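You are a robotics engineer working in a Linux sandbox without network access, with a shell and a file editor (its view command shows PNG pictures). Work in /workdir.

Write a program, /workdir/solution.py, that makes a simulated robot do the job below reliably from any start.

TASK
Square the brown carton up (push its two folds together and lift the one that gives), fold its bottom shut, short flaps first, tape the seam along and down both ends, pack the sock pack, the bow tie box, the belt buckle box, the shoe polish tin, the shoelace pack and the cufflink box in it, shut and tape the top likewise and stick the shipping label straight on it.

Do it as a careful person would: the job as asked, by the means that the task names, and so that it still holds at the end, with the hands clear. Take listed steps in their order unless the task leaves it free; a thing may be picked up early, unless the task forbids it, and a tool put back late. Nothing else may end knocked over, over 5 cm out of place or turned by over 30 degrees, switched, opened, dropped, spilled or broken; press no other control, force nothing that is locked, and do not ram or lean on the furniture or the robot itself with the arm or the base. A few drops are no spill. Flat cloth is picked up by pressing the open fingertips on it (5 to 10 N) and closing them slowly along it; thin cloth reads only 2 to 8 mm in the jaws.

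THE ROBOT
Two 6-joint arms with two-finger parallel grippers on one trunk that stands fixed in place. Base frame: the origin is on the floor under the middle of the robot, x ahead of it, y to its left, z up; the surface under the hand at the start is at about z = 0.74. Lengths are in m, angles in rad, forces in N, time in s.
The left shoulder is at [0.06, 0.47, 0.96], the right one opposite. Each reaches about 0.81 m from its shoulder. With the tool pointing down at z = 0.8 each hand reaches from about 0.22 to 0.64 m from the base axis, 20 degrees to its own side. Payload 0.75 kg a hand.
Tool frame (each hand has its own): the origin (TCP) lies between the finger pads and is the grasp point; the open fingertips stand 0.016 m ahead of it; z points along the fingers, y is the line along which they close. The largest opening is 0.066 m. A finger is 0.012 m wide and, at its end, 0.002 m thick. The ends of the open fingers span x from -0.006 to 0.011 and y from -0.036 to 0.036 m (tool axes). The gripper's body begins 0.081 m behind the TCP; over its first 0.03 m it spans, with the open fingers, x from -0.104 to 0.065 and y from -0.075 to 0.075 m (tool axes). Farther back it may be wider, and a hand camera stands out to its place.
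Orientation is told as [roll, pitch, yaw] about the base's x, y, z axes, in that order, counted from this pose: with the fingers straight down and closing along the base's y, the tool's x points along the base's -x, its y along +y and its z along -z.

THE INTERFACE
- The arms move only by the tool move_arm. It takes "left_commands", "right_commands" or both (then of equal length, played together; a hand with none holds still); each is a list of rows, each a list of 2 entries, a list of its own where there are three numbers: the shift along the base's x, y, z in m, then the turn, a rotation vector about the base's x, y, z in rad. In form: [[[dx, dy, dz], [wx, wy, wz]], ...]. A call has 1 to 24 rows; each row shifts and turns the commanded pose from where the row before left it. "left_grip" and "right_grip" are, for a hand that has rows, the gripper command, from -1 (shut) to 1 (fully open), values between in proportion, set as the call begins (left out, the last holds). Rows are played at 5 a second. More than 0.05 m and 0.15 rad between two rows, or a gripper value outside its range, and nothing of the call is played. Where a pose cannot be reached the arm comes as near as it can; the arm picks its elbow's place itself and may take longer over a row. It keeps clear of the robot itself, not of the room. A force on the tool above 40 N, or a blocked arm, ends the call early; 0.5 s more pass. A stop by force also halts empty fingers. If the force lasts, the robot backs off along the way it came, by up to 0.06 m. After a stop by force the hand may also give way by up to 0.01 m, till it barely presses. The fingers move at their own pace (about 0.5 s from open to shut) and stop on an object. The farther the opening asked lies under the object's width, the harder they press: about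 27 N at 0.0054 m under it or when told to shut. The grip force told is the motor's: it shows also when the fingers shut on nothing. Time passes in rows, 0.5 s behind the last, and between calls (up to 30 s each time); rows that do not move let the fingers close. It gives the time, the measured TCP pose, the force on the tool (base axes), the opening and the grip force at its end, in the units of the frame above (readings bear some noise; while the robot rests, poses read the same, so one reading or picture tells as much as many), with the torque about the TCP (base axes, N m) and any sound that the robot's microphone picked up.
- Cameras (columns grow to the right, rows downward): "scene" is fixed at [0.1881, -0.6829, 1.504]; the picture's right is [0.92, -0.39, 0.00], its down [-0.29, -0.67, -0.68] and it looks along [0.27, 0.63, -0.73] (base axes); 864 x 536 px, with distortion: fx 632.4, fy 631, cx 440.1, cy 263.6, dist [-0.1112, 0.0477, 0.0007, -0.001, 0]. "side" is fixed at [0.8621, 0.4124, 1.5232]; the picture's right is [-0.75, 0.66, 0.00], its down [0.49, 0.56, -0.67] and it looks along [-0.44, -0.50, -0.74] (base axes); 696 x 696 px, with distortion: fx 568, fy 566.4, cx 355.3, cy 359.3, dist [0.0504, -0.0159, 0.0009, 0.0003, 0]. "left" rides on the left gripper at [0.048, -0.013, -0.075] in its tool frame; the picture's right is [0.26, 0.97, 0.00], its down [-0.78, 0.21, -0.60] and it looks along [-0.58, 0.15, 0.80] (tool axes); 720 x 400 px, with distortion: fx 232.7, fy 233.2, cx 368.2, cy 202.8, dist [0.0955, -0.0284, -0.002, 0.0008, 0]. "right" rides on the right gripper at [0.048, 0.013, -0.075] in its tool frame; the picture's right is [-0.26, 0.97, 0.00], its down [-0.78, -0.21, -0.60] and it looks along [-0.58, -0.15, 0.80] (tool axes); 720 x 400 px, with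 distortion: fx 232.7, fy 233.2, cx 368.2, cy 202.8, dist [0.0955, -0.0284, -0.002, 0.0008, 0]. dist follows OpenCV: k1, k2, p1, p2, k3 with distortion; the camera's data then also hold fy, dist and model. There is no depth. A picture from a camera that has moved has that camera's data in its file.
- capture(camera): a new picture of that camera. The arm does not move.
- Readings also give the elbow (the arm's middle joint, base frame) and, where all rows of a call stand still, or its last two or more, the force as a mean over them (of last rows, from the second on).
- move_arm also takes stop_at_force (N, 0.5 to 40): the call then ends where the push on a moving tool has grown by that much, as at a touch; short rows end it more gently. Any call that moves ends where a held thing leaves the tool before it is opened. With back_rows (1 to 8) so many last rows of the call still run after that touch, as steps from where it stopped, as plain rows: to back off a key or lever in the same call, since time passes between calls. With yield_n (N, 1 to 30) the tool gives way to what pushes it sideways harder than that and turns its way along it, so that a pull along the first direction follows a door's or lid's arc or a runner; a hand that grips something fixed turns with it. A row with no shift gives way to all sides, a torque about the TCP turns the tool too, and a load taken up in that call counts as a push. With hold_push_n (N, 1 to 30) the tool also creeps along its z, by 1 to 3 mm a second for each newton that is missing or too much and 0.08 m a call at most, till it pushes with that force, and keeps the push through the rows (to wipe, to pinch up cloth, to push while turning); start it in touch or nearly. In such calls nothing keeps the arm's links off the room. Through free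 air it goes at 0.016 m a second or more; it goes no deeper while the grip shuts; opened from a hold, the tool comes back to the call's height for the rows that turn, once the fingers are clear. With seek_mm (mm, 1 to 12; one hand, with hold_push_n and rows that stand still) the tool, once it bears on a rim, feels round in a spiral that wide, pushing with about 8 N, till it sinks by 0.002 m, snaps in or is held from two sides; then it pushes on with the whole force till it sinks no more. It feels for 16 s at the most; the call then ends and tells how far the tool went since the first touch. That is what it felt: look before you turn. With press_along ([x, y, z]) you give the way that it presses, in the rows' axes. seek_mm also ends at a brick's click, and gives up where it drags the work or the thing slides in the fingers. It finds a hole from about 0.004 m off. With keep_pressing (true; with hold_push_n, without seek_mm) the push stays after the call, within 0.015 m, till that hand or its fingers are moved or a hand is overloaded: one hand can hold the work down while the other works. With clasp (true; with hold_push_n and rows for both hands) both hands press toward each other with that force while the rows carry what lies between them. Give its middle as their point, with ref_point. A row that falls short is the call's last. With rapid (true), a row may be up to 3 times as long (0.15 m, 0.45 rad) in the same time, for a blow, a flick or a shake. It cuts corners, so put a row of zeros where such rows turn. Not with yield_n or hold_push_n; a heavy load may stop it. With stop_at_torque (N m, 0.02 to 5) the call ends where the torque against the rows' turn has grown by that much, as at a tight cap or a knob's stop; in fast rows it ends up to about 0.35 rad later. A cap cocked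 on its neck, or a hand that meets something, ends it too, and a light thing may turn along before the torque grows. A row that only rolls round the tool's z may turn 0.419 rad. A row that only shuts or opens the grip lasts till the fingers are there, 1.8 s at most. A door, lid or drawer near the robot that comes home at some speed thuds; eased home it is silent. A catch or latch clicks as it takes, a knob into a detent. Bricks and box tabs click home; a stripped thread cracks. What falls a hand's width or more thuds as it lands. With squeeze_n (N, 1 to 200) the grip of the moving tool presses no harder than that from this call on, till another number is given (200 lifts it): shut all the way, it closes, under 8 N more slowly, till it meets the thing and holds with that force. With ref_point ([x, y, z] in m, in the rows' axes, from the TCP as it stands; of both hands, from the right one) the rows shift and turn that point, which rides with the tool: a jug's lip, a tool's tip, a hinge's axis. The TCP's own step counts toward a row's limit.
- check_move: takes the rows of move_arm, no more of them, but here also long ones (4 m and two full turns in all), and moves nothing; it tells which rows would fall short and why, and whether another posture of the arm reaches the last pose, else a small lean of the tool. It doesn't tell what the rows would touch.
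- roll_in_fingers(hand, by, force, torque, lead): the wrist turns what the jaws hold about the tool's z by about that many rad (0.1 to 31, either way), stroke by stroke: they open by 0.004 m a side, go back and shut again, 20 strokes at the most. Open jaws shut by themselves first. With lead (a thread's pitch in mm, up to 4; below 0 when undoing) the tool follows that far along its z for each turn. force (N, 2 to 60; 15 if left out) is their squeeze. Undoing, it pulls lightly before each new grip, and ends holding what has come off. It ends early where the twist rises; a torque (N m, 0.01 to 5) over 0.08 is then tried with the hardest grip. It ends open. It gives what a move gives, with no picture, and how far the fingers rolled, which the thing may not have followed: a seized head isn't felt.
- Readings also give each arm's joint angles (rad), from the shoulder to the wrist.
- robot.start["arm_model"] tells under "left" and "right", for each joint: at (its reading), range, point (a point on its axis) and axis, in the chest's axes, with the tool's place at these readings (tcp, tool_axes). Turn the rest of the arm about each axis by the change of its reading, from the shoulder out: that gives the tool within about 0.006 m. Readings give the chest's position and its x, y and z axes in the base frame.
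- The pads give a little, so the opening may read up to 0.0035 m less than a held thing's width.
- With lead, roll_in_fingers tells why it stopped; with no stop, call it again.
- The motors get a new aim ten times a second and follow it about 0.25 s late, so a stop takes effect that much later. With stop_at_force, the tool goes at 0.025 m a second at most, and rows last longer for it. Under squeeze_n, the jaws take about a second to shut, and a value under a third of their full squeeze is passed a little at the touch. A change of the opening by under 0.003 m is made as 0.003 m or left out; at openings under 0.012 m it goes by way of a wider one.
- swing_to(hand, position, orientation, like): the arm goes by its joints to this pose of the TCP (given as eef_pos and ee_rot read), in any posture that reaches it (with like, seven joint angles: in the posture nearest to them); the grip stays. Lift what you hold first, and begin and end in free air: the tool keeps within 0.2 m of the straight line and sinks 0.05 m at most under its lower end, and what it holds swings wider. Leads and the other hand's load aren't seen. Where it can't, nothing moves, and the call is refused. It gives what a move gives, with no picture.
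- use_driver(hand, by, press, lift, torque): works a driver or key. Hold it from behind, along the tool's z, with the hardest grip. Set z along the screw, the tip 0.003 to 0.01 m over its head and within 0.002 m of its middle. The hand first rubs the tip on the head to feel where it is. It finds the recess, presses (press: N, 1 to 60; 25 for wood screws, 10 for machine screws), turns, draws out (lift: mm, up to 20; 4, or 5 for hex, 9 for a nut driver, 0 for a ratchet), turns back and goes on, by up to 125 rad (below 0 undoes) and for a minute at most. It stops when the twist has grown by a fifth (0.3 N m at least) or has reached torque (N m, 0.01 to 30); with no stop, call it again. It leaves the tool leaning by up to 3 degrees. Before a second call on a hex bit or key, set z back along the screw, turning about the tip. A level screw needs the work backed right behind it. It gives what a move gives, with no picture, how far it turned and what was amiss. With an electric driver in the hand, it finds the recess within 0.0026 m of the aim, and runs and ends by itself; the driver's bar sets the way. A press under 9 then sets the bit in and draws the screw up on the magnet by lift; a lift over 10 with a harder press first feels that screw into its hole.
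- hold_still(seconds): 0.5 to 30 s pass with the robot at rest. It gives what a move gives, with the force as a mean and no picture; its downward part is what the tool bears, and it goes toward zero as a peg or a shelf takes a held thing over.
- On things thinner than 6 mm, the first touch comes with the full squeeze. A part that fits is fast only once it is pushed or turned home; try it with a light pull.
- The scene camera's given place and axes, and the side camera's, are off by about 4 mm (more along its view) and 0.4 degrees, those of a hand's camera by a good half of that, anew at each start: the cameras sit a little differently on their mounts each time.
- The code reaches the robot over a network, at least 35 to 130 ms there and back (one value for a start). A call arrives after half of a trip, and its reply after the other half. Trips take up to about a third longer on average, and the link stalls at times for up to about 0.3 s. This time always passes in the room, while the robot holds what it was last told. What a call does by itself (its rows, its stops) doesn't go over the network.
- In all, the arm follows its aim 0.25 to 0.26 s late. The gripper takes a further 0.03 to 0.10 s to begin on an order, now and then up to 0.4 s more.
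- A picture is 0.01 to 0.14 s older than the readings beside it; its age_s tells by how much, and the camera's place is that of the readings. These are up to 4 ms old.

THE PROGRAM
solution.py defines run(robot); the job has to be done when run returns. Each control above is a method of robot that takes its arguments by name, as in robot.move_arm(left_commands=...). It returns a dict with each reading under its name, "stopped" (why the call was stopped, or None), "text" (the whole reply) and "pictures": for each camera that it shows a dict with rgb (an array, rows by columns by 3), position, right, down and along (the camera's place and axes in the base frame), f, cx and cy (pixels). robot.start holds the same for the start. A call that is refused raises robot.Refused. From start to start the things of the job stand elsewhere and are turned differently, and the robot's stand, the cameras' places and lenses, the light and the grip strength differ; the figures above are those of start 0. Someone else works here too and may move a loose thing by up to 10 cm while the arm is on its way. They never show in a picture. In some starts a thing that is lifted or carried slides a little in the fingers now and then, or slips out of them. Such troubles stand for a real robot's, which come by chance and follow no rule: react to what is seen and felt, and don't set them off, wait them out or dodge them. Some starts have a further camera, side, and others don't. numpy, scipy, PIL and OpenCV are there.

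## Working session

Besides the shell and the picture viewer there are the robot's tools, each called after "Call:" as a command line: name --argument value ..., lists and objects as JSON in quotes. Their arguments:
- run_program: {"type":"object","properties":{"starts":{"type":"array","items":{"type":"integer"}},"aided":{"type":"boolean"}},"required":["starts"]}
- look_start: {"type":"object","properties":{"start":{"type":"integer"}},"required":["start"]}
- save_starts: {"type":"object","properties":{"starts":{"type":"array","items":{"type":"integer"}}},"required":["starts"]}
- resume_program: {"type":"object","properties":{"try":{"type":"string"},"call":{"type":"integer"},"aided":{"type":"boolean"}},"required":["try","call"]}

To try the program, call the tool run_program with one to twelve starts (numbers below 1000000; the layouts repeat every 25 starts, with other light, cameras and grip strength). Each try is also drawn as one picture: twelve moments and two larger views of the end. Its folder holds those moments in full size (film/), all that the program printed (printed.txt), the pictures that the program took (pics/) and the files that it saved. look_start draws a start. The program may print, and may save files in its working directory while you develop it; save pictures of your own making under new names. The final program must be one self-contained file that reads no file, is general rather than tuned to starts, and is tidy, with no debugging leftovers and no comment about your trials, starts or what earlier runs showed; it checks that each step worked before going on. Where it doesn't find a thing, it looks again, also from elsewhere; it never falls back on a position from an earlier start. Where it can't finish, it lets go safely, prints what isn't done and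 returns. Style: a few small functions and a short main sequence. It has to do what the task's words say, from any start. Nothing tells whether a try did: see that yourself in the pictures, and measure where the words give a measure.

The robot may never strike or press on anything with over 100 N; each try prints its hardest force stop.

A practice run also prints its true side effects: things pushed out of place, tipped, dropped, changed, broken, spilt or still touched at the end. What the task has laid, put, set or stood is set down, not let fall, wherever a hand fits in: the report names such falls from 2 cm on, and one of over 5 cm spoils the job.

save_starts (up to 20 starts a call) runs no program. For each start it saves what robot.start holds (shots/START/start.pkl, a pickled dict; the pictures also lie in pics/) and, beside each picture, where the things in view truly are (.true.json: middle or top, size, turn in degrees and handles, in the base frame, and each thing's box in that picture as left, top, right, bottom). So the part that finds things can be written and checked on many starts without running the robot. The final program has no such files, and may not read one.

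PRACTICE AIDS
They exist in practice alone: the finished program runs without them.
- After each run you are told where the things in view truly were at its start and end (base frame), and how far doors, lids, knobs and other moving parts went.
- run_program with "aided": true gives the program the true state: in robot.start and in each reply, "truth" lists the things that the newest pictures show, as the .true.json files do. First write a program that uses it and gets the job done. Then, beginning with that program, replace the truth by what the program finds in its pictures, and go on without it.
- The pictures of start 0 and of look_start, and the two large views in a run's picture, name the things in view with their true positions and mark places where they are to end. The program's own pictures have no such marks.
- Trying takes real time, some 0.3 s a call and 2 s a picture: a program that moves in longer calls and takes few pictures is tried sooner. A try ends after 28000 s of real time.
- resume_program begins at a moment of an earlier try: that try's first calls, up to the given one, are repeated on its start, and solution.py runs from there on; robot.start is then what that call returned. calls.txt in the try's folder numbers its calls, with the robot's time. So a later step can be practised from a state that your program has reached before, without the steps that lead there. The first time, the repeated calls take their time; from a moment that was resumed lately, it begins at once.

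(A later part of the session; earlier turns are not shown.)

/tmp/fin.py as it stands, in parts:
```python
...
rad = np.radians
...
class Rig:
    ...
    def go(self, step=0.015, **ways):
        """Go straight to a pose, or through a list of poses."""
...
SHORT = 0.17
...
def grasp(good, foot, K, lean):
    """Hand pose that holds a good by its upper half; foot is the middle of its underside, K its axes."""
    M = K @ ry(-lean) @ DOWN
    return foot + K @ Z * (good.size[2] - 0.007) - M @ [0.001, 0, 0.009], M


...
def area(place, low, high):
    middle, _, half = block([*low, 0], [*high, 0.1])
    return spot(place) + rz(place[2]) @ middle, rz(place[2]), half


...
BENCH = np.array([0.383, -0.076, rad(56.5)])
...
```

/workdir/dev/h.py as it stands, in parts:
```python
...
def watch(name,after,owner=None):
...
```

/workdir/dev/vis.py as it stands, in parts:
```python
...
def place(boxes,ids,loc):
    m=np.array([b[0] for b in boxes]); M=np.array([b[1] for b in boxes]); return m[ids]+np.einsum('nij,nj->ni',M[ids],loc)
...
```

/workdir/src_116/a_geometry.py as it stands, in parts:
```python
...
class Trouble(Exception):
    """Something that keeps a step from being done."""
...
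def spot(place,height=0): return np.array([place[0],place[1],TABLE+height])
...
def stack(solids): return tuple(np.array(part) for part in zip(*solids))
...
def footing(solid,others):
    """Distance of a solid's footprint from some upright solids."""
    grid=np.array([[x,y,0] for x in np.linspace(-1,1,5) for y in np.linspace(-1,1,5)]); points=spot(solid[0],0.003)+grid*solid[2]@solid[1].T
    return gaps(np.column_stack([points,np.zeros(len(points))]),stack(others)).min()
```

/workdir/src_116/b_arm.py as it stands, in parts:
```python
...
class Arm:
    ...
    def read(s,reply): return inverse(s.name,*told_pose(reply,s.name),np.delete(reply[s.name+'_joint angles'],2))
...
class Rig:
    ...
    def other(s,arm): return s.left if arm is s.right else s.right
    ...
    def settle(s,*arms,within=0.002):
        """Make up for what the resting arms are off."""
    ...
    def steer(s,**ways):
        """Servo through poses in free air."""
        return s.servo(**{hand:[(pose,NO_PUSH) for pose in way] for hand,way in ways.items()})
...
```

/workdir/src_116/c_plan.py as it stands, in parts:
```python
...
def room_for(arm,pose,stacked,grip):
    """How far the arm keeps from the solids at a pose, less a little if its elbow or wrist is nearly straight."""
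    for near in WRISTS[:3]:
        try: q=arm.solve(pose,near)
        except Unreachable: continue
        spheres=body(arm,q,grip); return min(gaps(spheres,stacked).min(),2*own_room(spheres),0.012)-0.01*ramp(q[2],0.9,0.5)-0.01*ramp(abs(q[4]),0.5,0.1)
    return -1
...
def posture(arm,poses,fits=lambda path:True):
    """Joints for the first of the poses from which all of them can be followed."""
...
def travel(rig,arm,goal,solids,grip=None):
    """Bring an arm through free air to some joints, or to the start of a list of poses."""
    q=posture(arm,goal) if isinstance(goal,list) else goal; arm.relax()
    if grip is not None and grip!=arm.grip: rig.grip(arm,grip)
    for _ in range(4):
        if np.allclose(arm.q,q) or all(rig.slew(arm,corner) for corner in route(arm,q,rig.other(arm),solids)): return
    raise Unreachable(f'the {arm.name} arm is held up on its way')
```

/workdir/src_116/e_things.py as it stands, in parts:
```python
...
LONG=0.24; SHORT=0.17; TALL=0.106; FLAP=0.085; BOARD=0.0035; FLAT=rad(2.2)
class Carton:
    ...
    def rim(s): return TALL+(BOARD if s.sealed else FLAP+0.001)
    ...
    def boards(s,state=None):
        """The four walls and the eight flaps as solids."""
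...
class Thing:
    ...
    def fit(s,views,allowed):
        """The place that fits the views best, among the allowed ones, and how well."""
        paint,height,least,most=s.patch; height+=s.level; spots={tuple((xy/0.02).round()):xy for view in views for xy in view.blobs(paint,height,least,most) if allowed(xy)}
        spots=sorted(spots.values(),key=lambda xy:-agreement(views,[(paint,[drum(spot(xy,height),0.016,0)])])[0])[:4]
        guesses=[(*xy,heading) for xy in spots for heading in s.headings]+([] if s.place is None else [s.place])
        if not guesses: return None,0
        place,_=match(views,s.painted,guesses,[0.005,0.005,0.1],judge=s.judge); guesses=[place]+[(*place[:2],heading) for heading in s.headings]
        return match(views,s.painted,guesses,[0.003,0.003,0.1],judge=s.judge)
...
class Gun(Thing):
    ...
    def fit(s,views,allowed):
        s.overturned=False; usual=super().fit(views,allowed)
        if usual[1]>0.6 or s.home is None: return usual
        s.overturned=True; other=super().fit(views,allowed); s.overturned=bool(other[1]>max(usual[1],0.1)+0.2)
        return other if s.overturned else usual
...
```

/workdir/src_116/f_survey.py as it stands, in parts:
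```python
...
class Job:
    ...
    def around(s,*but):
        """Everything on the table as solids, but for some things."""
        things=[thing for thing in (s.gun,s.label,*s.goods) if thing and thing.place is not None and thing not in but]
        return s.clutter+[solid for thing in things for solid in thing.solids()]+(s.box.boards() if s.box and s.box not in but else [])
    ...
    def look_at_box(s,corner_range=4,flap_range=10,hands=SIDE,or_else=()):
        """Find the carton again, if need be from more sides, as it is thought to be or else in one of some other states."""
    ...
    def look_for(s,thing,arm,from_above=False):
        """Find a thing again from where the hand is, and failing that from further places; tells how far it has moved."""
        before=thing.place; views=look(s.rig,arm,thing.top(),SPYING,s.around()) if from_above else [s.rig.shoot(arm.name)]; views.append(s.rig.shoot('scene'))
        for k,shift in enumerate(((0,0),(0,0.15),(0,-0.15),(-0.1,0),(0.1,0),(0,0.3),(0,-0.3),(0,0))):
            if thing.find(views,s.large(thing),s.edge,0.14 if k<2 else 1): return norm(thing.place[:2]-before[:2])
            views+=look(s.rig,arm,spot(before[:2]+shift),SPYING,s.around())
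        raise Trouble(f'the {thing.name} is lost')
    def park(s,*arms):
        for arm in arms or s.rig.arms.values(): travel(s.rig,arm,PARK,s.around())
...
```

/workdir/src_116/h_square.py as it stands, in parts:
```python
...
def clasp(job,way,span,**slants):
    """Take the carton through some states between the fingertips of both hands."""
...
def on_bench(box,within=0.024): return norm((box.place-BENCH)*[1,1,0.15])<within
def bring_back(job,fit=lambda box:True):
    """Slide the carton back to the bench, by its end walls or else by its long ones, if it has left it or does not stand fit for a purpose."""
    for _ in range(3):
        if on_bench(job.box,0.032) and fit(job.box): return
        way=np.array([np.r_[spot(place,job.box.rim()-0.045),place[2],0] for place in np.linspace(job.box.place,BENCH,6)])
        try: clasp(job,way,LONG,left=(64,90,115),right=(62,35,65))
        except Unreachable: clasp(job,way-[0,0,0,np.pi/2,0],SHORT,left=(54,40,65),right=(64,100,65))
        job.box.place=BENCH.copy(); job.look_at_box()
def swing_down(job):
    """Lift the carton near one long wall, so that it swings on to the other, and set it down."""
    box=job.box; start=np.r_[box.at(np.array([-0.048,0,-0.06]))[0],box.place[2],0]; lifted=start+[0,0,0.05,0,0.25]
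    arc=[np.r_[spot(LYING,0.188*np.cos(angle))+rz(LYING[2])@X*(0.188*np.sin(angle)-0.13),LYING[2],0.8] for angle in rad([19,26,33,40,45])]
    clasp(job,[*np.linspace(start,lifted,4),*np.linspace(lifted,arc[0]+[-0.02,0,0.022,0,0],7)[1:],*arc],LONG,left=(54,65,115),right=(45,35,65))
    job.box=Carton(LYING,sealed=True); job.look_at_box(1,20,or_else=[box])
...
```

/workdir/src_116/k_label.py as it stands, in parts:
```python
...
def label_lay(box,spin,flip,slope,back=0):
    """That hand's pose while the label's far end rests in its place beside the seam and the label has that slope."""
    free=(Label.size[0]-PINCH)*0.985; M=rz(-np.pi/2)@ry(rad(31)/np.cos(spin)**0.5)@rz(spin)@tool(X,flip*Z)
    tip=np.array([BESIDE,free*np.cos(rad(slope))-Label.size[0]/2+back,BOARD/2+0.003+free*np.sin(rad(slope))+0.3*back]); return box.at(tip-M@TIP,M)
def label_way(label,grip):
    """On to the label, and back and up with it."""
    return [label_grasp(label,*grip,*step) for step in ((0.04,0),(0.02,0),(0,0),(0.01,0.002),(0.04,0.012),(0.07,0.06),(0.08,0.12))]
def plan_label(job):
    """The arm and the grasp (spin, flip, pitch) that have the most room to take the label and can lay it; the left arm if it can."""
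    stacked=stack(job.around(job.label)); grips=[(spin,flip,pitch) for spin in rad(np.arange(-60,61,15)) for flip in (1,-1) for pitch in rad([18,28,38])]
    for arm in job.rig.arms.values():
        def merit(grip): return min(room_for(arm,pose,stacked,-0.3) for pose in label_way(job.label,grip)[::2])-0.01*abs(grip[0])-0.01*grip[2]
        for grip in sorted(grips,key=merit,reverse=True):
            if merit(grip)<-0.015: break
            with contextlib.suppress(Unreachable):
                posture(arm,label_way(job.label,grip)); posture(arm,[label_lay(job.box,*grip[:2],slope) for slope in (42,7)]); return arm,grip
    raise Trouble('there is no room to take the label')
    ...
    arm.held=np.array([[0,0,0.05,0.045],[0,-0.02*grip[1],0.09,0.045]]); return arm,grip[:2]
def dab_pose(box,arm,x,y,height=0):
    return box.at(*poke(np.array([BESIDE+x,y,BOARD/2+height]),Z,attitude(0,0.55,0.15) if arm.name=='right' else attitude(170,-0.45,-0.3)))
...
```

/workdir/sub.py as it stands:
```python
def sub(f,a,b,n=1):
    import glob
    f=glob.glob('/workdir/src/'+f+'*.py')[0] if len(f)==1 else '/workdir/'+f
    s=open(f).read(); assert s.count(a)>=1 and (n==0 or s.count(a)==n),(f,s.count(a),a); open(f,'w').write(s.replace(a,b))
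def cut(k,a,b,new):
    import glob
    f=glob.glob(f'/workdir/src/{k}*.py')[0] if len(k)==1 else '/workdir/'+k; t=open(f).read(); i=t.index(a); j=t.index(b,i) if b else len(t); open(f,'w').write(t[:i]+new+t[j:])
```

```bash
cd /workdir && python3 - <<'E'
exec(open('/workdir/sub.py').read())
cut('h','def bring_back(','def swing_down(','''def slide_carton(job,goal):
    """Slide the upright carton to a place, by its end walls or else by its long ones."""
    way=np.array([np.r_[spot(place,job.box.rim()-0.045),place[2],0] for place in np.linspace(job.box.place,goal,6)])
    try: clasp(job,way,LONG,left=(64,90,115),right=(62,35,65))
    except Unreachable: clasp(job,way-[0,0,0,np.pi/2,0],SHORT,left=(54,40,65),right=(64,100,65))
    job.box.place=goal.copy(); job.look_at_box()
def bring_back(job,fit=lambda box:True):
    """Slide the carton back to the bench if it has left it or does not stand fit for a purpose."""
    for _ in range(3):
        if on_bench(job.box,0.032) and fit(job.box): return
        slide_carton(job,BENCH)
''')
cut('k','def plan_label(','def dab_pose(','''def plan_label(job,box,least=-0.008):
    """The arm and the grasp (spin, flip, pitch) that have the most room to take the label from beside a carton and can lay it on that, or None; the left arm if it can."""
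    stacked=stack(job.around(job.label,job.box)+box.boards()); grips=[(spin,flip,pitch) for spin in rad(np.arange(-60,61,15)) for flip in (1,-1) for pitch in rad([18,28,38])]
    for arm in job.rig.arms.values():
        def merit(grip): return min(room_for(arm,pose,stacked,-0.3) for pose in label_way(job.label,grip)[::2])-0.01*abs(grip[0])-0.01*grip[2]
        for grip in sorted(grips,key=merit,reverse=True):
            if merit(grip)<least: break
            with contextlib.suppress(Unreachable):
                posture(arm,label_way(job.label,grip)); posture(arm,[label_lay(box,*grip[:2],slope) for slope in (42,7)]); return arm,grip
def clear_feeder(job):
    """Slide the carton a little off the bench, if that gives a hand room at the label's feeder."""
    box=copy.deepcopy(job.box)
    for shift in ([-0.018,0.024,0],[-0.018,-0.024,0],[0,0.06,0],[0,-0.06,0]):
        box.place=BENCH+shift
        if footing(area(box.place,[-SHORT/2,-LONG/2],[SHORT/2,LONG/2]),job.around(job.box))>0.015 and plan_label(job,box): slide_carton(job,box.place); return
def take_label(job):
    """Draw the label off its feeder; returns the arm that holds it, and the spin and the flip of the grasp."""
    rig=job.rig; label=job.label; job.park(); job.look_for(label,rig.left,True)
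    if not plan_label(job,job.box): clear_feeder(job)
    plan=plan_label(job,job.box) or plan_label(job,job.box,-0.015)
    if not plan: raise Trouble('there is no room to take the label')
    arm,grip=plan; way=label_way(label,grip); job.park(rig.other(arm)); travel(rig,arm,way,job.around(),-0.3)
    rig.settle(arm); rig.steer(**{arm.name:way[1:3]}); rig.settle(arm); rig.grip(arm,-1); rig.go(0.01,**{arm.name:way[3:]})
    arm.held=np.array([[0,0,0.05,0.045],[0,-0.02*grip[1],0.09,0.045]]); return arm,grip[:2]
''')
E
diff -r src_116 src; cat > /tmp/expl.py <<'E'
watch('plan_label',lambda out,t,job,box,*a:log('## plan_label',box.place,a,out and (out[0].name,np.round(deg(out[1]))),f'{t:.1f}s'))
watch('label_skew',lambda out,t,job:log('## skew',out,now('shipping label')))
E
SNAP=take_label:scene EXP=/tmp/expl.py ./mk 99 091_start109 12
```

```text
diff -r src_116/h_square.py src/h_square.py
117a118,123
> def slide_carton(job,goal):
>     """Slide the upright carton to a place, by its end walls or else by its long ones."""
>     way=np.array([np.r_[spot(place,job.box.rim()-0.045),place[2],0] for place in np.linspace(job.box.place,goal,6)])
>     try: clasp(job,way,LONG,left=(64,90,115),right=(62,35,65))
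>     except Unreachable: clasp(job,way-[0,0,0,np.pi/2,0],SHORT,left=(54,40,65),right=(64,100,65))
>     job.box.place=goal.copy(); job.look_at_box()
119c125
<     """Slide the carton back to the bench, by its end walls or else by its long ones, if it has left it or does not stand fit for a purpose."""
---
>     """Slide the carton back to the bench if it has left it or does not stand fit for a purpose."""
122,125c128
<         way=np.array([np.r_[spot(place,job.box.rim()-0.045),place[2],0] for place in np.linspace(job.box.place,BENCH,6)])
<         try: clasp(job,way,LONG,left=(64,90,115),right=(62,35,65))
<         except Unreachable: clasp(job,way-[0,0,0,np.pi/2,0],SHORT,left=(54,40,65),right=(64,100,65))
<         job.box.place=BENCH.copy(); job.look_at_box()
---
>         slide_carton(job,BENCH)
diff -r src_116/k_label.py src/k_label.py
13,15c13,15
< def plan_label(job):
<     """The arm and the grasp (spin, flip, pitch) that have the most room to take the label and can lay it; the left arm if it can."""
<     stacked=stack(job.around(job.label)); grips=[(spin,flip,pitch) for spin in rad(np.arange(-60,61,15)) for flip in (1,-1) for pitch in rad([18,28,38])]
---
> def plan_label(job,box,least=-0.008):
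>     """The arm and the grasp (spin, flip, pitch) that have the most room to take the label from beside a carton and can lay it on that, or None; the left arm if it can."""
>     stacked=stack(job.around(job.label,job.box)+box.boards()); grips=[(spin,flip,pitch) for spin in rad(np.arange(-60,61,15)) for flip in (1,-1) for pitch in rad([18,28,38])]
19c19
<             if merit(grip)<-0.015: break
---
>             if merit(grip)<least: break
21,22c21,27
<                 posture(arm,label_way(job.label,grip)); posture(arm,[label_lay(job.box,*grip[:2],slope) for slope in (42,7)]); return arm,grip
<     raise Trouble('there is no room to take the label')
---
>                 posture(arm,label_way(job.label,grip)); posture(arm,[label_lay(box,*grip[:2],slope) for slope in (42,7)]); return arm,grip
> def clear_feeder(job):
>     """Slide the carton a little off the bench, if that gives a hand room at the label's feeder."""
>     box=copy.deepcopy(job.box)
>     for shift in ([-0.018,0.024,0],[-0.018,-0.024,0],[0,0.06,0],[0,-0.06,0]):
>         box.place=BENCH+shift
>         if footing(area(box.place,[-SHORT/2,-LONG/2],[SHORT/2,LONG/2]),job.around(job.box))>0.015 and plan_label(job,box): slide_carton(job,box.place); return
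26c31,34
<     arm,grip=plan_label(job); way=label_way(label,grip); job.park(rig.other(arm)); travel(rig,arm,way,job.around(),-0.3)
---
>     if not plan_label(job,job.box): clear_feeder(job)
>     plan=plan_label(job,job.box) or plan_label(job,job.box,-0.015)
>     if not plan: raise Trouble('there is no room to take the label')
>     arm,grip=plan; way=label_way(label,grip); job.park(rig.other(arm)); travel(rig,arm,way,job.around(),-0.3)
```

Call:
resume_program --try "091_start109" --call 1252 --aided true

```text
start 109: the program ran to its end; ended at 2699 s after 177 calls; force stops 0; side effects: none; picture: runs/117_start109/film.png
truly, at the start (base frame, m): brown carton middle [0.574, -0.297, 0.742], turned -92.0 degrees; sock pack middle [0.342, -0.022, 0.759], turned -84.0 degrees; brown carton inside top [0.527, -0.295, 0.828], turned -92.0 degrees; bow tie box middle [0.387, -0.153, 0.753], turned -91.0 degrees; belt buckle box middle [0.445, 0.036, 0.752], turned -87.0 degrees; shoe polish tin middle [0.546, 0.01, 0.751], turned -94.0 degrees; shoelace pack middle [0.501, -0.094, 0.75], turned -156.0 degrees; cufflink box middle [0.31, 0.101, 0.755], turned 12.0 degrees; shipping label middle [0.64, -0.085, 0.815], turned -85.0 degrees; small sail middle [0.405, 0.131, 0.779], turned -90.0 degrees; brown carton left bottom flap middle [0.483, -0.258, 0.749], turned to 0.0 degrees (shut 90.0, open 0.0); brown carton front bottom flap middle [0.477, -0.293, 0.742], turned to 0.0 degrees (shut 90.0, open 0.0); small sail middle [0.405, 0.186, 0.779], turned -90.0 degrees; brown carton back bottom flap middle [0.471, -0.463, 0.752], turned to 0.0 degrees (shut 90.0, open 0.0); small sail middle [0.405, 0.241, 0.779], turned -90.0 degrees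; sail stand middle [0.405, 0.185, 0.77], turned -90.0 degrees
truly, at the end (base frame, m): brown carton middle [0.418, 0.031, 0.795], turned -37.0 degrees; sock pack middle [0.391, -0.012, 0.766], turned -35.0 degrees; brown carton inside top [0.366, -0.038, 0.748], turned -37.0 degrees; bow tie box middle [0.349, -0.069, 0.76], turned -46.0 degrees; belt buckle box middle [0.394, -0.012, 0.797], turned -32.0 degrees; shoe polish tin middle [0.391, -0.012, 0.82], turned -100.0 degrees; shoelace pack middle [0.345, -0.066, 0.783], turned 143.0 degrees; cufflink box middle [0.348, -0.067, 0.808], turned -35.0 degrees; shipping label middle [0.389, -0.006, 0.85], turned -125.0 degrees; large sail middle [0.405, 0.781, 0.784], turned -90.0 degrees; ship cabin middle [0.37, 0.665, 0.759], turned -82.0 degrees; sail stand middle [0.405, 0.835, 0.775], turned -90.0 degrees; lifeboat middle [0.355, 0.515, 0.748], turned -100.0 degrees
truly, parts that move: brown carton left bottom flap turns from 90 (shut) to 0 (open) degrees: 0 at the start, 0 to 151.2 on the way, 89.7 at the end; brown carton front bottom flap turns from 90 (shut) to 0 (open) degrees: 0 at the start, -38.9 to 90.3 on the way, 90 at the end; brown carton back bottom flap turns from 90 (shut) to 0 (open) degrees: 0 at the start, -44.2 to 90.3 on the way, 90 at the end; brown carton left wall turns from 90 (shut) to 0 (open) degrees: 2 at the start, 2 to 113.3 on the way, 88.9 at the end; brown carton right bottom flap turns from 90 (shut) to 0 (open) degrees: -0 at the start, -0 to 163.3 on the way, 89.7 at the end; brown carton back wall turns from 90 (shut) to 0 (open) degrees: 178 at the start, 45 to 178 on the way, 91.1 at the end; brown carton right wall turns from 90 (shut) to 0 (open) degrees: 2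 at the start, 2 to 135 on the way, 88.9 at the end; brown carton right top flap turns from 90 (shut) to 0 (open) degrees: -0 at the start, -0 to 157.6 on the way, 93 at the end
done 12
```

```bash
cd /workdir; grep -v 'capture\|^#t' runs/117_start109/log.txt | cut -c1-190 | head -90; ls runs/117_start109/pics | tail -40 | tr '\n' ' '
```

```text
## STEP 12 stick the label on at call 1252 0s
1253 m l at [0.516 0.185 1.094] err [20 48  1] rot [  2 -11 114] push [0. 0. 0.] w 0.0 q [ 0.47  0.3   1.14  0.25  1.22 -0.31] F [-11.0, 5.1, -5.6]
1254 m l at [0.495 0.133 1.091] err [-2 -4 -2] rot [ 0 -5 -7] push [0. 0. 0.] w 0.0 q [ 0.56  0.36  1.07  0.26  1.25 -0.33] F [-10.3, 4.8, -5.1]
1256 m l at [0.426 0.024 1.086] err [ 0 -3 -1] rot [  1 -10 -12] push [0. 0. 0.] w 0.0 q [ 1.06  0.45  1.03 -0.59  1.22 -0.68] F [-6.2, 9.4, -2.9]
## 1258 label True 0.75 0.7s [ 0.642 -0.088  0.079] ERR [ 2 -3] -0
## plan_label [ 0.383 -0.083  0.982] () None 0.4s
## plan_label [ 0.365 -0.052  0.986] () ('right', array([60., 57., 18.])) 0.4s
1259 m l at [ 0.25  -0.018  0.884] err [32 -6 24] rot [  85 -140 -362] push [0. 0. 0.] w 0.0 q [ 1.26  0.49  1.49 -0.21  0.91  1.7 ] F [0.9, -1.0, 2.6]
1260 m l at [ 0.218 -0.012  0.856] err [ 1  0 -4] rot [ 8  5 -2] push [0. 0. 0.] w 0.0 q [ 1.29  0.5   1.57 -0.14  0.86  2.09] F [1.5, -0.8, 3.0]
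1261 m l at [0.243 0.012 0.816] err [ 0  0 -4] rot [10  7  0] push [0. 0. 0.] w 0.0 q [ 1.29  0.5   1.78 -0.5   0.59  2.22] F [0.4, -2.3, 3.4]
1262 m r at [ 0.132 -0.762  1.038] err [-3  4 -1] rot [ -8   3 -11] push [0. 0. 0.] w 0.0 q [-1.3  -0.62  2.37 -0.02  0.69  0.02] F [-1.3, -1.4, -2.0]
1263 m r at [ 0.542 -0.321  0.86 ] err [  25 -133   49] rot [-187 -226  -64] push [0. 0. 0.] w 0.0 q [0.   0.58 1.69 1.14 0.99 0.66] F [-10.5, 0.4, 3.5]
1264 m r at [ 0.515 -0.185  0.814] err [-3  2  3] rot [6 8 4] push [0. 0. 0.] w 0.0 q [0.24 0.8  1.55 1.35 1.05 0.79] F [-11.1, -3.1, 4.2]
## 1267 box 177923 U 0.70 2s [ 0.38  -0.083] 55.4 c90 [85 93 88 96] ERR [ 2 -4  1] 0.4 | ([0.427, -0.007, 0.795], -35.0, 90) wall 89 bot 90 90 90 90 top 90 92 90 93
## 1267 moved False
1268 m l at [0.258 0.003 0.817] err [ 2  0 -2] rot [7 4 0] push [0. 0. 0.] w 0.0 q [ 1.26  0.53  1.72 -0.47  0.61  2.17] F [-2.5, 7.4, 2.6]
1268 m r at [ 0.503 -0.179  0.812] err [-2  1  1] rot [3 9 1] push [0. 0. 0.] w 0.0 q [0.26 0.79 1.6  1.38 1.03 0.76] F [11.1, 2.7, -7.1]
1270 m l at [ 0.266 -0.003  0.819] err [ 0  0 -1] rot [ 4  3 -3] push [0. 0. 0.] w 0.0 q [ 1.25  0.55  1.68 -0.45  0.62  2.13] F [-3.8, 9.4, 0.4]
1270 m r at [ 0.494 -0.171  0.812] err [-1  1  0] rot [6 2 2] push [0. 0. 0.] w 0.0 q [0.29 0.77 1.64 1.41 1.01 0.73] F [10.0, 2.2, -7.7]
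1272 m l at [ 0.268 -0.005  0.819] err [-1  0 -1] rot [ 2  0 -4] push [0. 0. 0.] w 0.0 q [ 1.25  0.55  1.67 -0.46  0.62  2.12] F [-3.1, 9.9, 2.1]
1272 m r at [ 0.492 -0.171  0.812] err [ 0 -1  1] rot [-2  0 -1] push [0. 0. 0.] w 0.0 q [0.29 0.76 1.65 1.41 1.   0.72] F [10.4, 2.6, -6.3]
1274 m l at [ 0.269 -0.008  0.819] err [-3  0  0] rot [  7   0 -11] push [ 2.5 -1.7 -0. ] w 0.0 q [ 1.24  0.56  1.66 -0.45  0.62  2.11] F [-8.2, 12.1, 3.1]
1274 m r at [ 0.491 -0.169  0.812] err [ 2 -1  1] rot [ 1 -8 -9] push [-2.5  1.7 -0. ] w 0.0 q [0.29 0.76 1.67 1.43 0.99 0.7 ] F [13.1, 0.3, -0.9]
1276 m l at [ 0.27  -0.008  0.819] err [-3 -1  0] rot [  6  -2 -12] push [ 5.  -3.3 -0. ] w 0.0 q [ 1.24  0.56  1.66 -0.45  0.62  2.11] F [-11.5, 15.6, 2.8]
1276 m r at [ 0.491 -0.171  0.812] err [ 0 -1  0] rot [-2 -3 -7] push [-5.   3.3 -0. ] w 0.0 q [0.29 0.76 1.66 1.42 0.99 0.71] F [3.5, -3.5, 1.1]
1278 m l at [ 0.27  -0.002  0.819] err [ 1 -1  0] rot [ -3  -9 -11] push [ 5.  -3.3 -0. ] w 0.0 q [ 1.24  0.55  1.69 -0.48  0.6   2.14] F [-0.6, -8.7, -5.4]
1278 m r at [ 0.488 -0.168  0.812] err [ 1 -4  1] rot [-3  3  0] push [-5.   3.3 -0. ] w 0.0 q [0.3  0.76 1.66 1.42 0.99 0.72] F [-0.1, -6.1, 0.3]
1280 m l at [0.267 0.005 0.819] err [2 1 0] rot [1 2 1] push [ 5.  -3.3 -0. ] w 0.0 q [ 1.24  0.53  1.72 -0.47  0.6   2.14] F [-1.1, -7.2, -6.4]
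1280 m r at [ 0.485 -0.162  0.812] err [-1 -3  1] rot [-2  3  8] push [-5.   3.3 -0. ] w 0.0 q [0.31 0.76 1.66 1.42 0.99 0.72] F [-0.8, -6.7, 2.3]
1282 m l at [0.265 0.012 0.819] err [4 1 0] rot [-1 -4  5] push [ 5.  -3.3 -0. ] w 0.0 q [ 1.24  0.51  1.76 -0.5   0.58  2.18] F [1.0, -7.0, -4.8]
1282 m r at [ 0.484 -0.153  0.813] err [1 0 1] rot [ 1  1 -2] push [-5.   3.3 -0. ] w 0.0 q [0.33 0.76 1.66 1.44 0.97 0.72] F [6.9, -4.5, 0.7]
1284 m l at [0.26  0.017 0.819] err [2 1 0] rot [ 2 -4  1] push [ 5.  -3.3 -0. ] w 0.0 q [ 1.25  0.49  1.79 -0.51  0.58  2.19] F [0.7, -8.1, -4.7]
1284 m r at [ 0.481 -0.145  0.813] err [0 2 2] rot [ 1  0 -2] push [-5.   3.3 -0. ] w 0.0 q [0.35 0.76 1.66 1.46 0.96 0.72] F [6.4, -3.7, 0.5]
1286 m l at [0.256 0.024 0.819] err [2 1 0] rot [3 3 2] push [ 5.  -3.3 -0. ] w 0.0 q [ 1.25  0.48  1.82 -0.51  0.57  2.2 ] F [0.2, -8.2, -5.7]
1286 m r at [ 0.477 -0.139  0.813] err [0 1 2] rot [ 4 -2  5] push [-5.   3.3 -0. ] w 0.0 q [0.36 0.76 1.67 1.47 0.96 0.72] F [4.4, -4.1, 1.5]
1288 m l at [0.227 0.042 0.816] err [ 2  0 -3] rot [ 2  1 -5] push [0. 0. 0.] w 0.0 q [ 1.31  0.42  1.93 -0.58  0.53  2.33] F [2.9, -7.3, -3.7]
1288 m r at [ 0.499 -0.156  0.813] err [-2  0  2] rot [ 3 11  1] push [0. 0. 0.] w 0.0 q [0.31 0.79 1.59 1.4  1.   0.78] F [-10.0, -2.1, 4.0]
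1290 m l at [0.214 0.039 0.9  ] err [ 1  1 -3] rot [ 9 -2 -6] push [0. 0. 0.] w 0.0 q [ 1.37  0.19  2.02 -0.75  0.55  2.29] F [1.4, -8.9, -1.9]
1291 m l at [0.336 0.148 0.97 ] err [-24 -18 -56] rot [227 119 473] push [0. 0. 0.] w 0.0 q [ 0.76  0.07  1.83  0.26  0.97 -0.09] F [0.5, -0.9, -4.6]
1292 m l at [0.359 0.165 1.024] err [-1 -2 -2] rot [-4 -8 -4] push [0. 0. 0.] w 0.0 q [ 0.55  0.03  1.77  0.6   1.1  -0.9 ] F [1.2, -1.3, -4.7]
1294 m l at [0.197 0.078 1.028] err [ 2  0 -3] rot [  3 -12  -8] push [0. 0. 0.] w 0.0 q [ 1.44 -0.04  1.83 -0.52  1.07  0.74] F [2.2, -9.7, 1.8]
1296 m l at [0.244 0.72  1.029] err [107 -41  -2] rot [ -33   31 -321] push [0. 0. 0.] w 0.0 q [-0.89 -0.53  2.3  -0.1   0.74  0.14] F [3.2, 4.0, 2.2]
1297 m l at [0.139 0.755 1.029] err [ 1 -5 -3] rot [11  4 -1] push [0. 0. 0.] w 0.0 q [-1.28 -0.62  2.38 -0.03  0.69  0.03] F [2.2, 4.1, 2.4]
1298 m r at [ 0.446 -0.258  1.201] err [-3 -2  0] rot [-1 -6 -6] push [0. 0. 0.] w 0.0 q [ 0.37 -0.3   1.81  0.58  0.63  0.12] F [6.6, 2.0, 3.9]
1299 m r at [ 0.185 -0.166  1.028] err [ 1 -2 -3] rot [-6 -6 -3] push [0. 0. 0.] w 0.0 q [ 1.5  -0.27  2.11 -0.58  1.13  0.92] F [1.6, 0.5, 4.3]
1301 m r at [ 0.336 -0.268  1.023] err [-2  1 -3] rot [-3 10 -5] push [0. 0. 0.] w 0.0 q [ 0.34 -0.21  2.05  0.61  1.15 -1.  ] F [-6.8, -2.4, -2.4]
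1303 m r at [ 0.229 -0.724  1.031] err [93 42 -8] rot [ 80  36 407] push [0. 0. 0.] w 0.0 q [-1.01 -0.55  2.31  0.1   0.78 -0.17] F [4.2, -5.5, 2.5]
1304 m r at [ 0.134 -0.763  1.039] err [-1  3  0] rot [-9  1 -2] push [0. 0. 0.] w 0.0 q [-1.3  -0.61  2.36 -0.01  0.69  0.01] F [1.4, -4.4, 4.5]
## 1305 box 0 U 0.50 4s [ 0.365 -0.052] 56.5 c90 [85 93 88 96] ERR [ 0 -3  1] 1.5 | ([0.413, 0.023, 0.795], -35.0, 90) wall 89 bot . 90 90 90 top 90 92 90 93
1306 m l at [0.313 0.053 1.079] err [-4 -4 -4] rot [  2  -2 -18] push [0. 0. 0.] w 0.0 q [ 1.01  0.32  1.08  0.04  1.55 -0.08] F [-6.2, 10.3, -6.4]
1308 m l at [0.244 0.183 0.992] err [ 1  1 -2] rot [ 3 -8  1] push [0. 0. 0.] w 0.0 q [ 0.95 -0.44  2.41  0.16  0.43 -0.21] F [4.9, -4.5, 0.7]
1310 m l at [0.138 0.756 1.03 ] err [ 1 -5 -1] rot [14  4  3] push [0. 0. 0.] w 0.0 q [-1.28 -0.62  2.37 -0.04  0.69  0.04] F [1.5, 0.3, -5.5]
1311 m r at [ 0.304 -0.156  1.08 ] err [-2 -1 -3] rot [-5  7  4] push [0. 0. 0.] w 0.0 q [ 0.91  0.    1.53  0.02  1.43 -0.05] F [-5.9, -6.8, -5.4]
1313 m r at [ 0.219 -0.274  0.995] err [-1 -2  0] rot [ 4 -6 -1] push [0. 0. 0.] w 0.0 q [ 0.83 -0.8   2.63  0.15  0.57 -0.22] F [2.1, 5.1, 3.2]
1315 m r at [ 0.134 -0.764  1.035] err [-1  2 -4] rot [ 8  8 -1] push [0. 0. 0.] w 0.0 q [-1.3  -0.6   2.36 -0.01  0.7   0.01] F [-0.9, 4.9, -5.0]
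## 1316 box 215583 U 0.52 7s [ 0.37  -0.053] 55.8 c90 [86 93 87 96] ERR [ 6 -5  1] 0.8 | ([0.413, 0.023, 0.795], -35.0, 90) wall 89 bot . . 90 90 top 90 92 90 93
## plan_label [ 0.37  -0.053  0.974] () ('right', array([60., 57., 28.])) 0.5s
1317 m r at [ 0.134 -0.765  1.037] err [-1  1 -2] rot [ 6  7 -3] push [0. 0. 0.] w 0.023 q [-1.3  -0.6   2.35 -0.01  0.7   0.01] F [0.3, -1.8, -0.6]
1318 m r at [ 0.537 -0.142  0.852] err [-2  4  3] rot [ 7 -5  5] push [0. 0. 0.] w 0.023 q [ 0.33  0.82  1.67  2.03  1.08 -0.63] F [-8.5, -1.9, 5.8]
1319 m r at [ 0.551 -0.107  0.822] err [-3  3  4] rot [6 5 8] push [0. 0. 0.] w 0.023 q [ 0.41  0.9   1.57  2.12  0.92 -0.57] F [-8.4, -5.0, 5.6]
1320 m r at [ 0.556 -0.112  0.817] err [ 2 -2 -1] rot [ -1   3 -11] push [0. 0. 0.] w 0.023 q [ 0.4   0.91  1.57  2.13  0.91 -0.58] F [-9.8, -5.0, 5.8]
1322 m r at [ 0.554 -0.111  0.817] err [ 0 -1 -1] rot [ -6 -12   7] push [0. 0. 0.] w 0.023 q [ 0.4   0.91  1.56  2.12  0.92 -0.59] F [-7.8, -3.6, 5.1]
1324 m r at [ 0.555 -0.11   0.816] err [ 1 -1 -2] rot [ 4 12 -6] push [0. 0. 0.] w 0.023 q [ 0.41  0.91  1.57  2.13  0.92 -0.57] F [9.5, 3.3, -7.7]
1326 m r at [ 0.574 -0.108  0.818] err [0 0 0] rot [ 9  7 -2] push [0. 0. 0.] w 0.023 q [ 0.39  0.95  1.47  2.07  0.9  -0.5 ] F [-10.3, -3.5, 5.4]
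1328 m r at [ 0.594 -0.108  0.819] err [ 0 -1  0] rot [ 0  1 -7] push [0. 0. 0.] w 0.023 q [ 0.38  0.99  1.37  2.02  0.88 -0.44] F [-12.6, -5.2, 5.5]
1330 m r at [ 0.599 -0.105  0.833] err [ 5  1 15] rot [ 19 -27   2] push [0. 0. 0.] w 0.0 q [ 0.38  0.98  1.35  2.01  0.89 -0.43] F [-15.0, -8.0, 12.3]
1332 m r at [ 0.514 -0.113  0.936] err [ 0  0 -2] rot [-4  6  5] push [0. 0. 0.] w 0.0 q [ 0.44  0.54  1.8   2.03  0.83 -0.42] F [9.6, 4.1, -5.9]
1334 m r at [ 0.484 -0.095  1.151] err [-1 -3  1] rot [ 0  5 -1] push [0. 0. 0.] w 0.0 q [0.6  0.11 1.6  1.04 0.45 0.71] F [0.7, -0.5, -5.5]
1335 m r at [ 0.478 -0.079  1.129] err [-3 -1 -1] rot [ 5 13  0] push [0. 0. 0.] w 0.0 q [0.66 0.13 1.64 1.06 0.35 0.78] F [0.3, 0.7, 4.5]
1336 s r at [ 0.41  -0.022  0.997] err [-2 -2 -1] rot [ 0  8 -2] push [0. 0. 0.] w 0.0 q [ 1.01  0.28  1.87  1.1  -0.32  1.26] F [1.5, 0.4, 4.3]
1337 m r at [ 0.366 -0.021  0.955] err [-2 -2  0] rot [0 2 2] push [0. 0. 0.] w 0.0 q [ 1.16  0.34  1.98  1.1  -0.61  1.48] F [1.9, 1.1, 3.6]
## 1340 box 50866 U 0.77 2s [ 0.364 -0.051] 55.3 c90 [86 93 87 96] ERR [ 0 -3  1] 0.3 | ([0.413, 0.023, 0.795], -35.0, 90) wall 89 bot 90 . . 90 top 90 92 90 93
## 1340 moved False
1341 m r at [ 0.368 -0.02   0.954] err [ 0 -1 -1] rot [-4 -3 -6] push [0. 0. 0.] w 0.0 q [ 1.16  0.35  1.97  1.11 -0.62  1.47] F [-3.2, -8.2, 2.8]
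1342 m r at [ 0.368 -0.018  0.926] err [0 1 1] rot [ 0 -4  0] push [0. 0. 0.] w 0.0 q [ 1.16  0.42  1.98  1.01 -0.66  1.59] F [1.4, 1.7, 3.7]
1343 m r at [ 0.36  -0.013  0.911] err [1 0 0] rot [-3 -3 -1] push [0. 0. 0.] w 0.0 q [ 1.19  0.46  1.97  1.   -0.69  1.62] F [-2.3, -8.2, 3.6]
1344 m r at [ 0.354 -0.009  0.896] err [1 0 0] rot [ 0 -4 -1] push [0. 0. 0.] w 0.0 q [ 1.21  0.51  1.97  0.99 -0.72  1.66] F [-3.1, -7.8, 4.4]
1345 m r at [ 0.354 -0.004  0.895] err [ 5  2 16] rot [ 39 -15 -16] push [0. 0. 0.] w 0.0 q [ 1.22  0.53  1.95  0.97 -0.76  1.71] F [-5.5, -12.8, 18.1]
1346 m r at [0.346 0.004 0.893] err [-1  9 22] rot [ 57 -15   3] push [0. 0. 0.] w 0.0 q [ 1.23  0.54  1.95  0.95 -0.77  1.74] F [-6.6, -15.2, 27.1]
1347 m l at [0.558 0.499 1.023] err [129 536 115] rot [-123   65 1617] push [0. 0. 0.] w 0.0 q [-0.13  0.16  1.58  0.22  0.89 -0.87] F [-9.0, -0.9, -2.9]
1348 m l at [ 0.427 -0.041  0.907] err [-2 -4 -1] rot [-11  -3  -5] push [0. 0. 0.] w 0.0 q [ 0.83  0.8   0.92  0.42  1.08 -1.61] F [-11.4, 12.1, -1.0]
1349 m l at [ 0.428 -0.04   0.916] err [-1 -3 -5] rot [-4 -3 -4] push [0. 0. 0.] w 0.0 q [ 0.83  0.8   0.89  0.41  1.11 -1.59] F [1.2, -1.0, -3.9]
1350 m l at [ 0.43  -0.041  0.881] err [ 0 -4  3] rot [-12 -14  -4] push [0. 0. 0.] w 0.0 q [ 0.83  0.82  0.96  0.43  1.01 -1.64] F [0.5, -0.1, 6.1]
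1351 m l at [ 0.434 -0.038  0.867] err [ 5 -1 -2] rot [-13  -7   7] push [-0. -0. -7.] w 0.0 q [ 0.82  0.84  0.98  0.44  0.98 -1.66] F [2.5, -0.4, 12.0]
1352 m l at [ 0.43  -0.035  0.875] err [ 1  2 -6] rot [ 6  2 -1] push [0. 0. 0.] w 0.0 q [ 0.82  0.83  0.96  0.43  1.02 -1.64] F [2.1, -1.9, -5.4]
1353 m l at [ 0.409 -0.022  0.873] err [ 0  1 -6] rot [4 3 1] push [0. 0. 0.] w 0.0 q [ 0.83  0.73  1.16  0.45  0.93 -1.67] F [11.4, -10.4, -2.4]
1354 m l at [ 0.411 -0.023  0.868] err [2 0 0] rot [-6 -1  3] push [-0. -0. -7.] w 0.0 q [ 0.83  0.74  1.16  0.46  0.91 -1.68] F [-4.5, 5.8, 10.8]
1355 m r at [0.357 0.002 0.897] err [ 9  7 26] rot [ 69 -24 -17] push [0. 0. 0.] w 0.0082 q [ 1.21  0.55  1.93  0.95 -0.78  1.74] F [1.3, -0.3, 29.0]
1356 m r at [0.297 0.027 0.93 ] err [-1 -2  1] rot [-1 -2 -2] push [0. 0. 0.] w 0.0082 q [ 1.37  0.47  1.88  1.29 -0.76  1.42] F [0.6, -0.6, -5.8]
1357 m r at [ 0.123 -0.024  1.353] err [-2 -4  1] rot [ 4 -7 -3] push [0. 0. 0.] w 0.0082 q [ 1.63 -0.03  1.83  0.49 -1.23  2.95] F [0.3, -0.1, -4.4]
1380_right.json 1380_right.png 1382_scene.json 1382_scene.png 1387_scene.json 1387_scene.png 1389_scene.json 1389_scene.png 1391_scene.json 1391_scene.png 1393_scene.json 1393_scene.png 1395_scene.json 1395_scene.png 1397_scene.json 1397_scene.png 1399_scene.json 1399_scene.png 1404_scene.json 1404_scene.png 1405_left.json 1405_left.png 1406_right.json 1406_right.png 1475_left.json 1475_left.png 1477_left.json 1477_left.png 1482_right.json 1482_right.png 1484_right.json 1484_right.png 1487_scene.json 1487_scene.png 1489_right.json 1489_right.png 1491_right.json 1491_right.png 1493_scene.json 1493_scene.png 
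```

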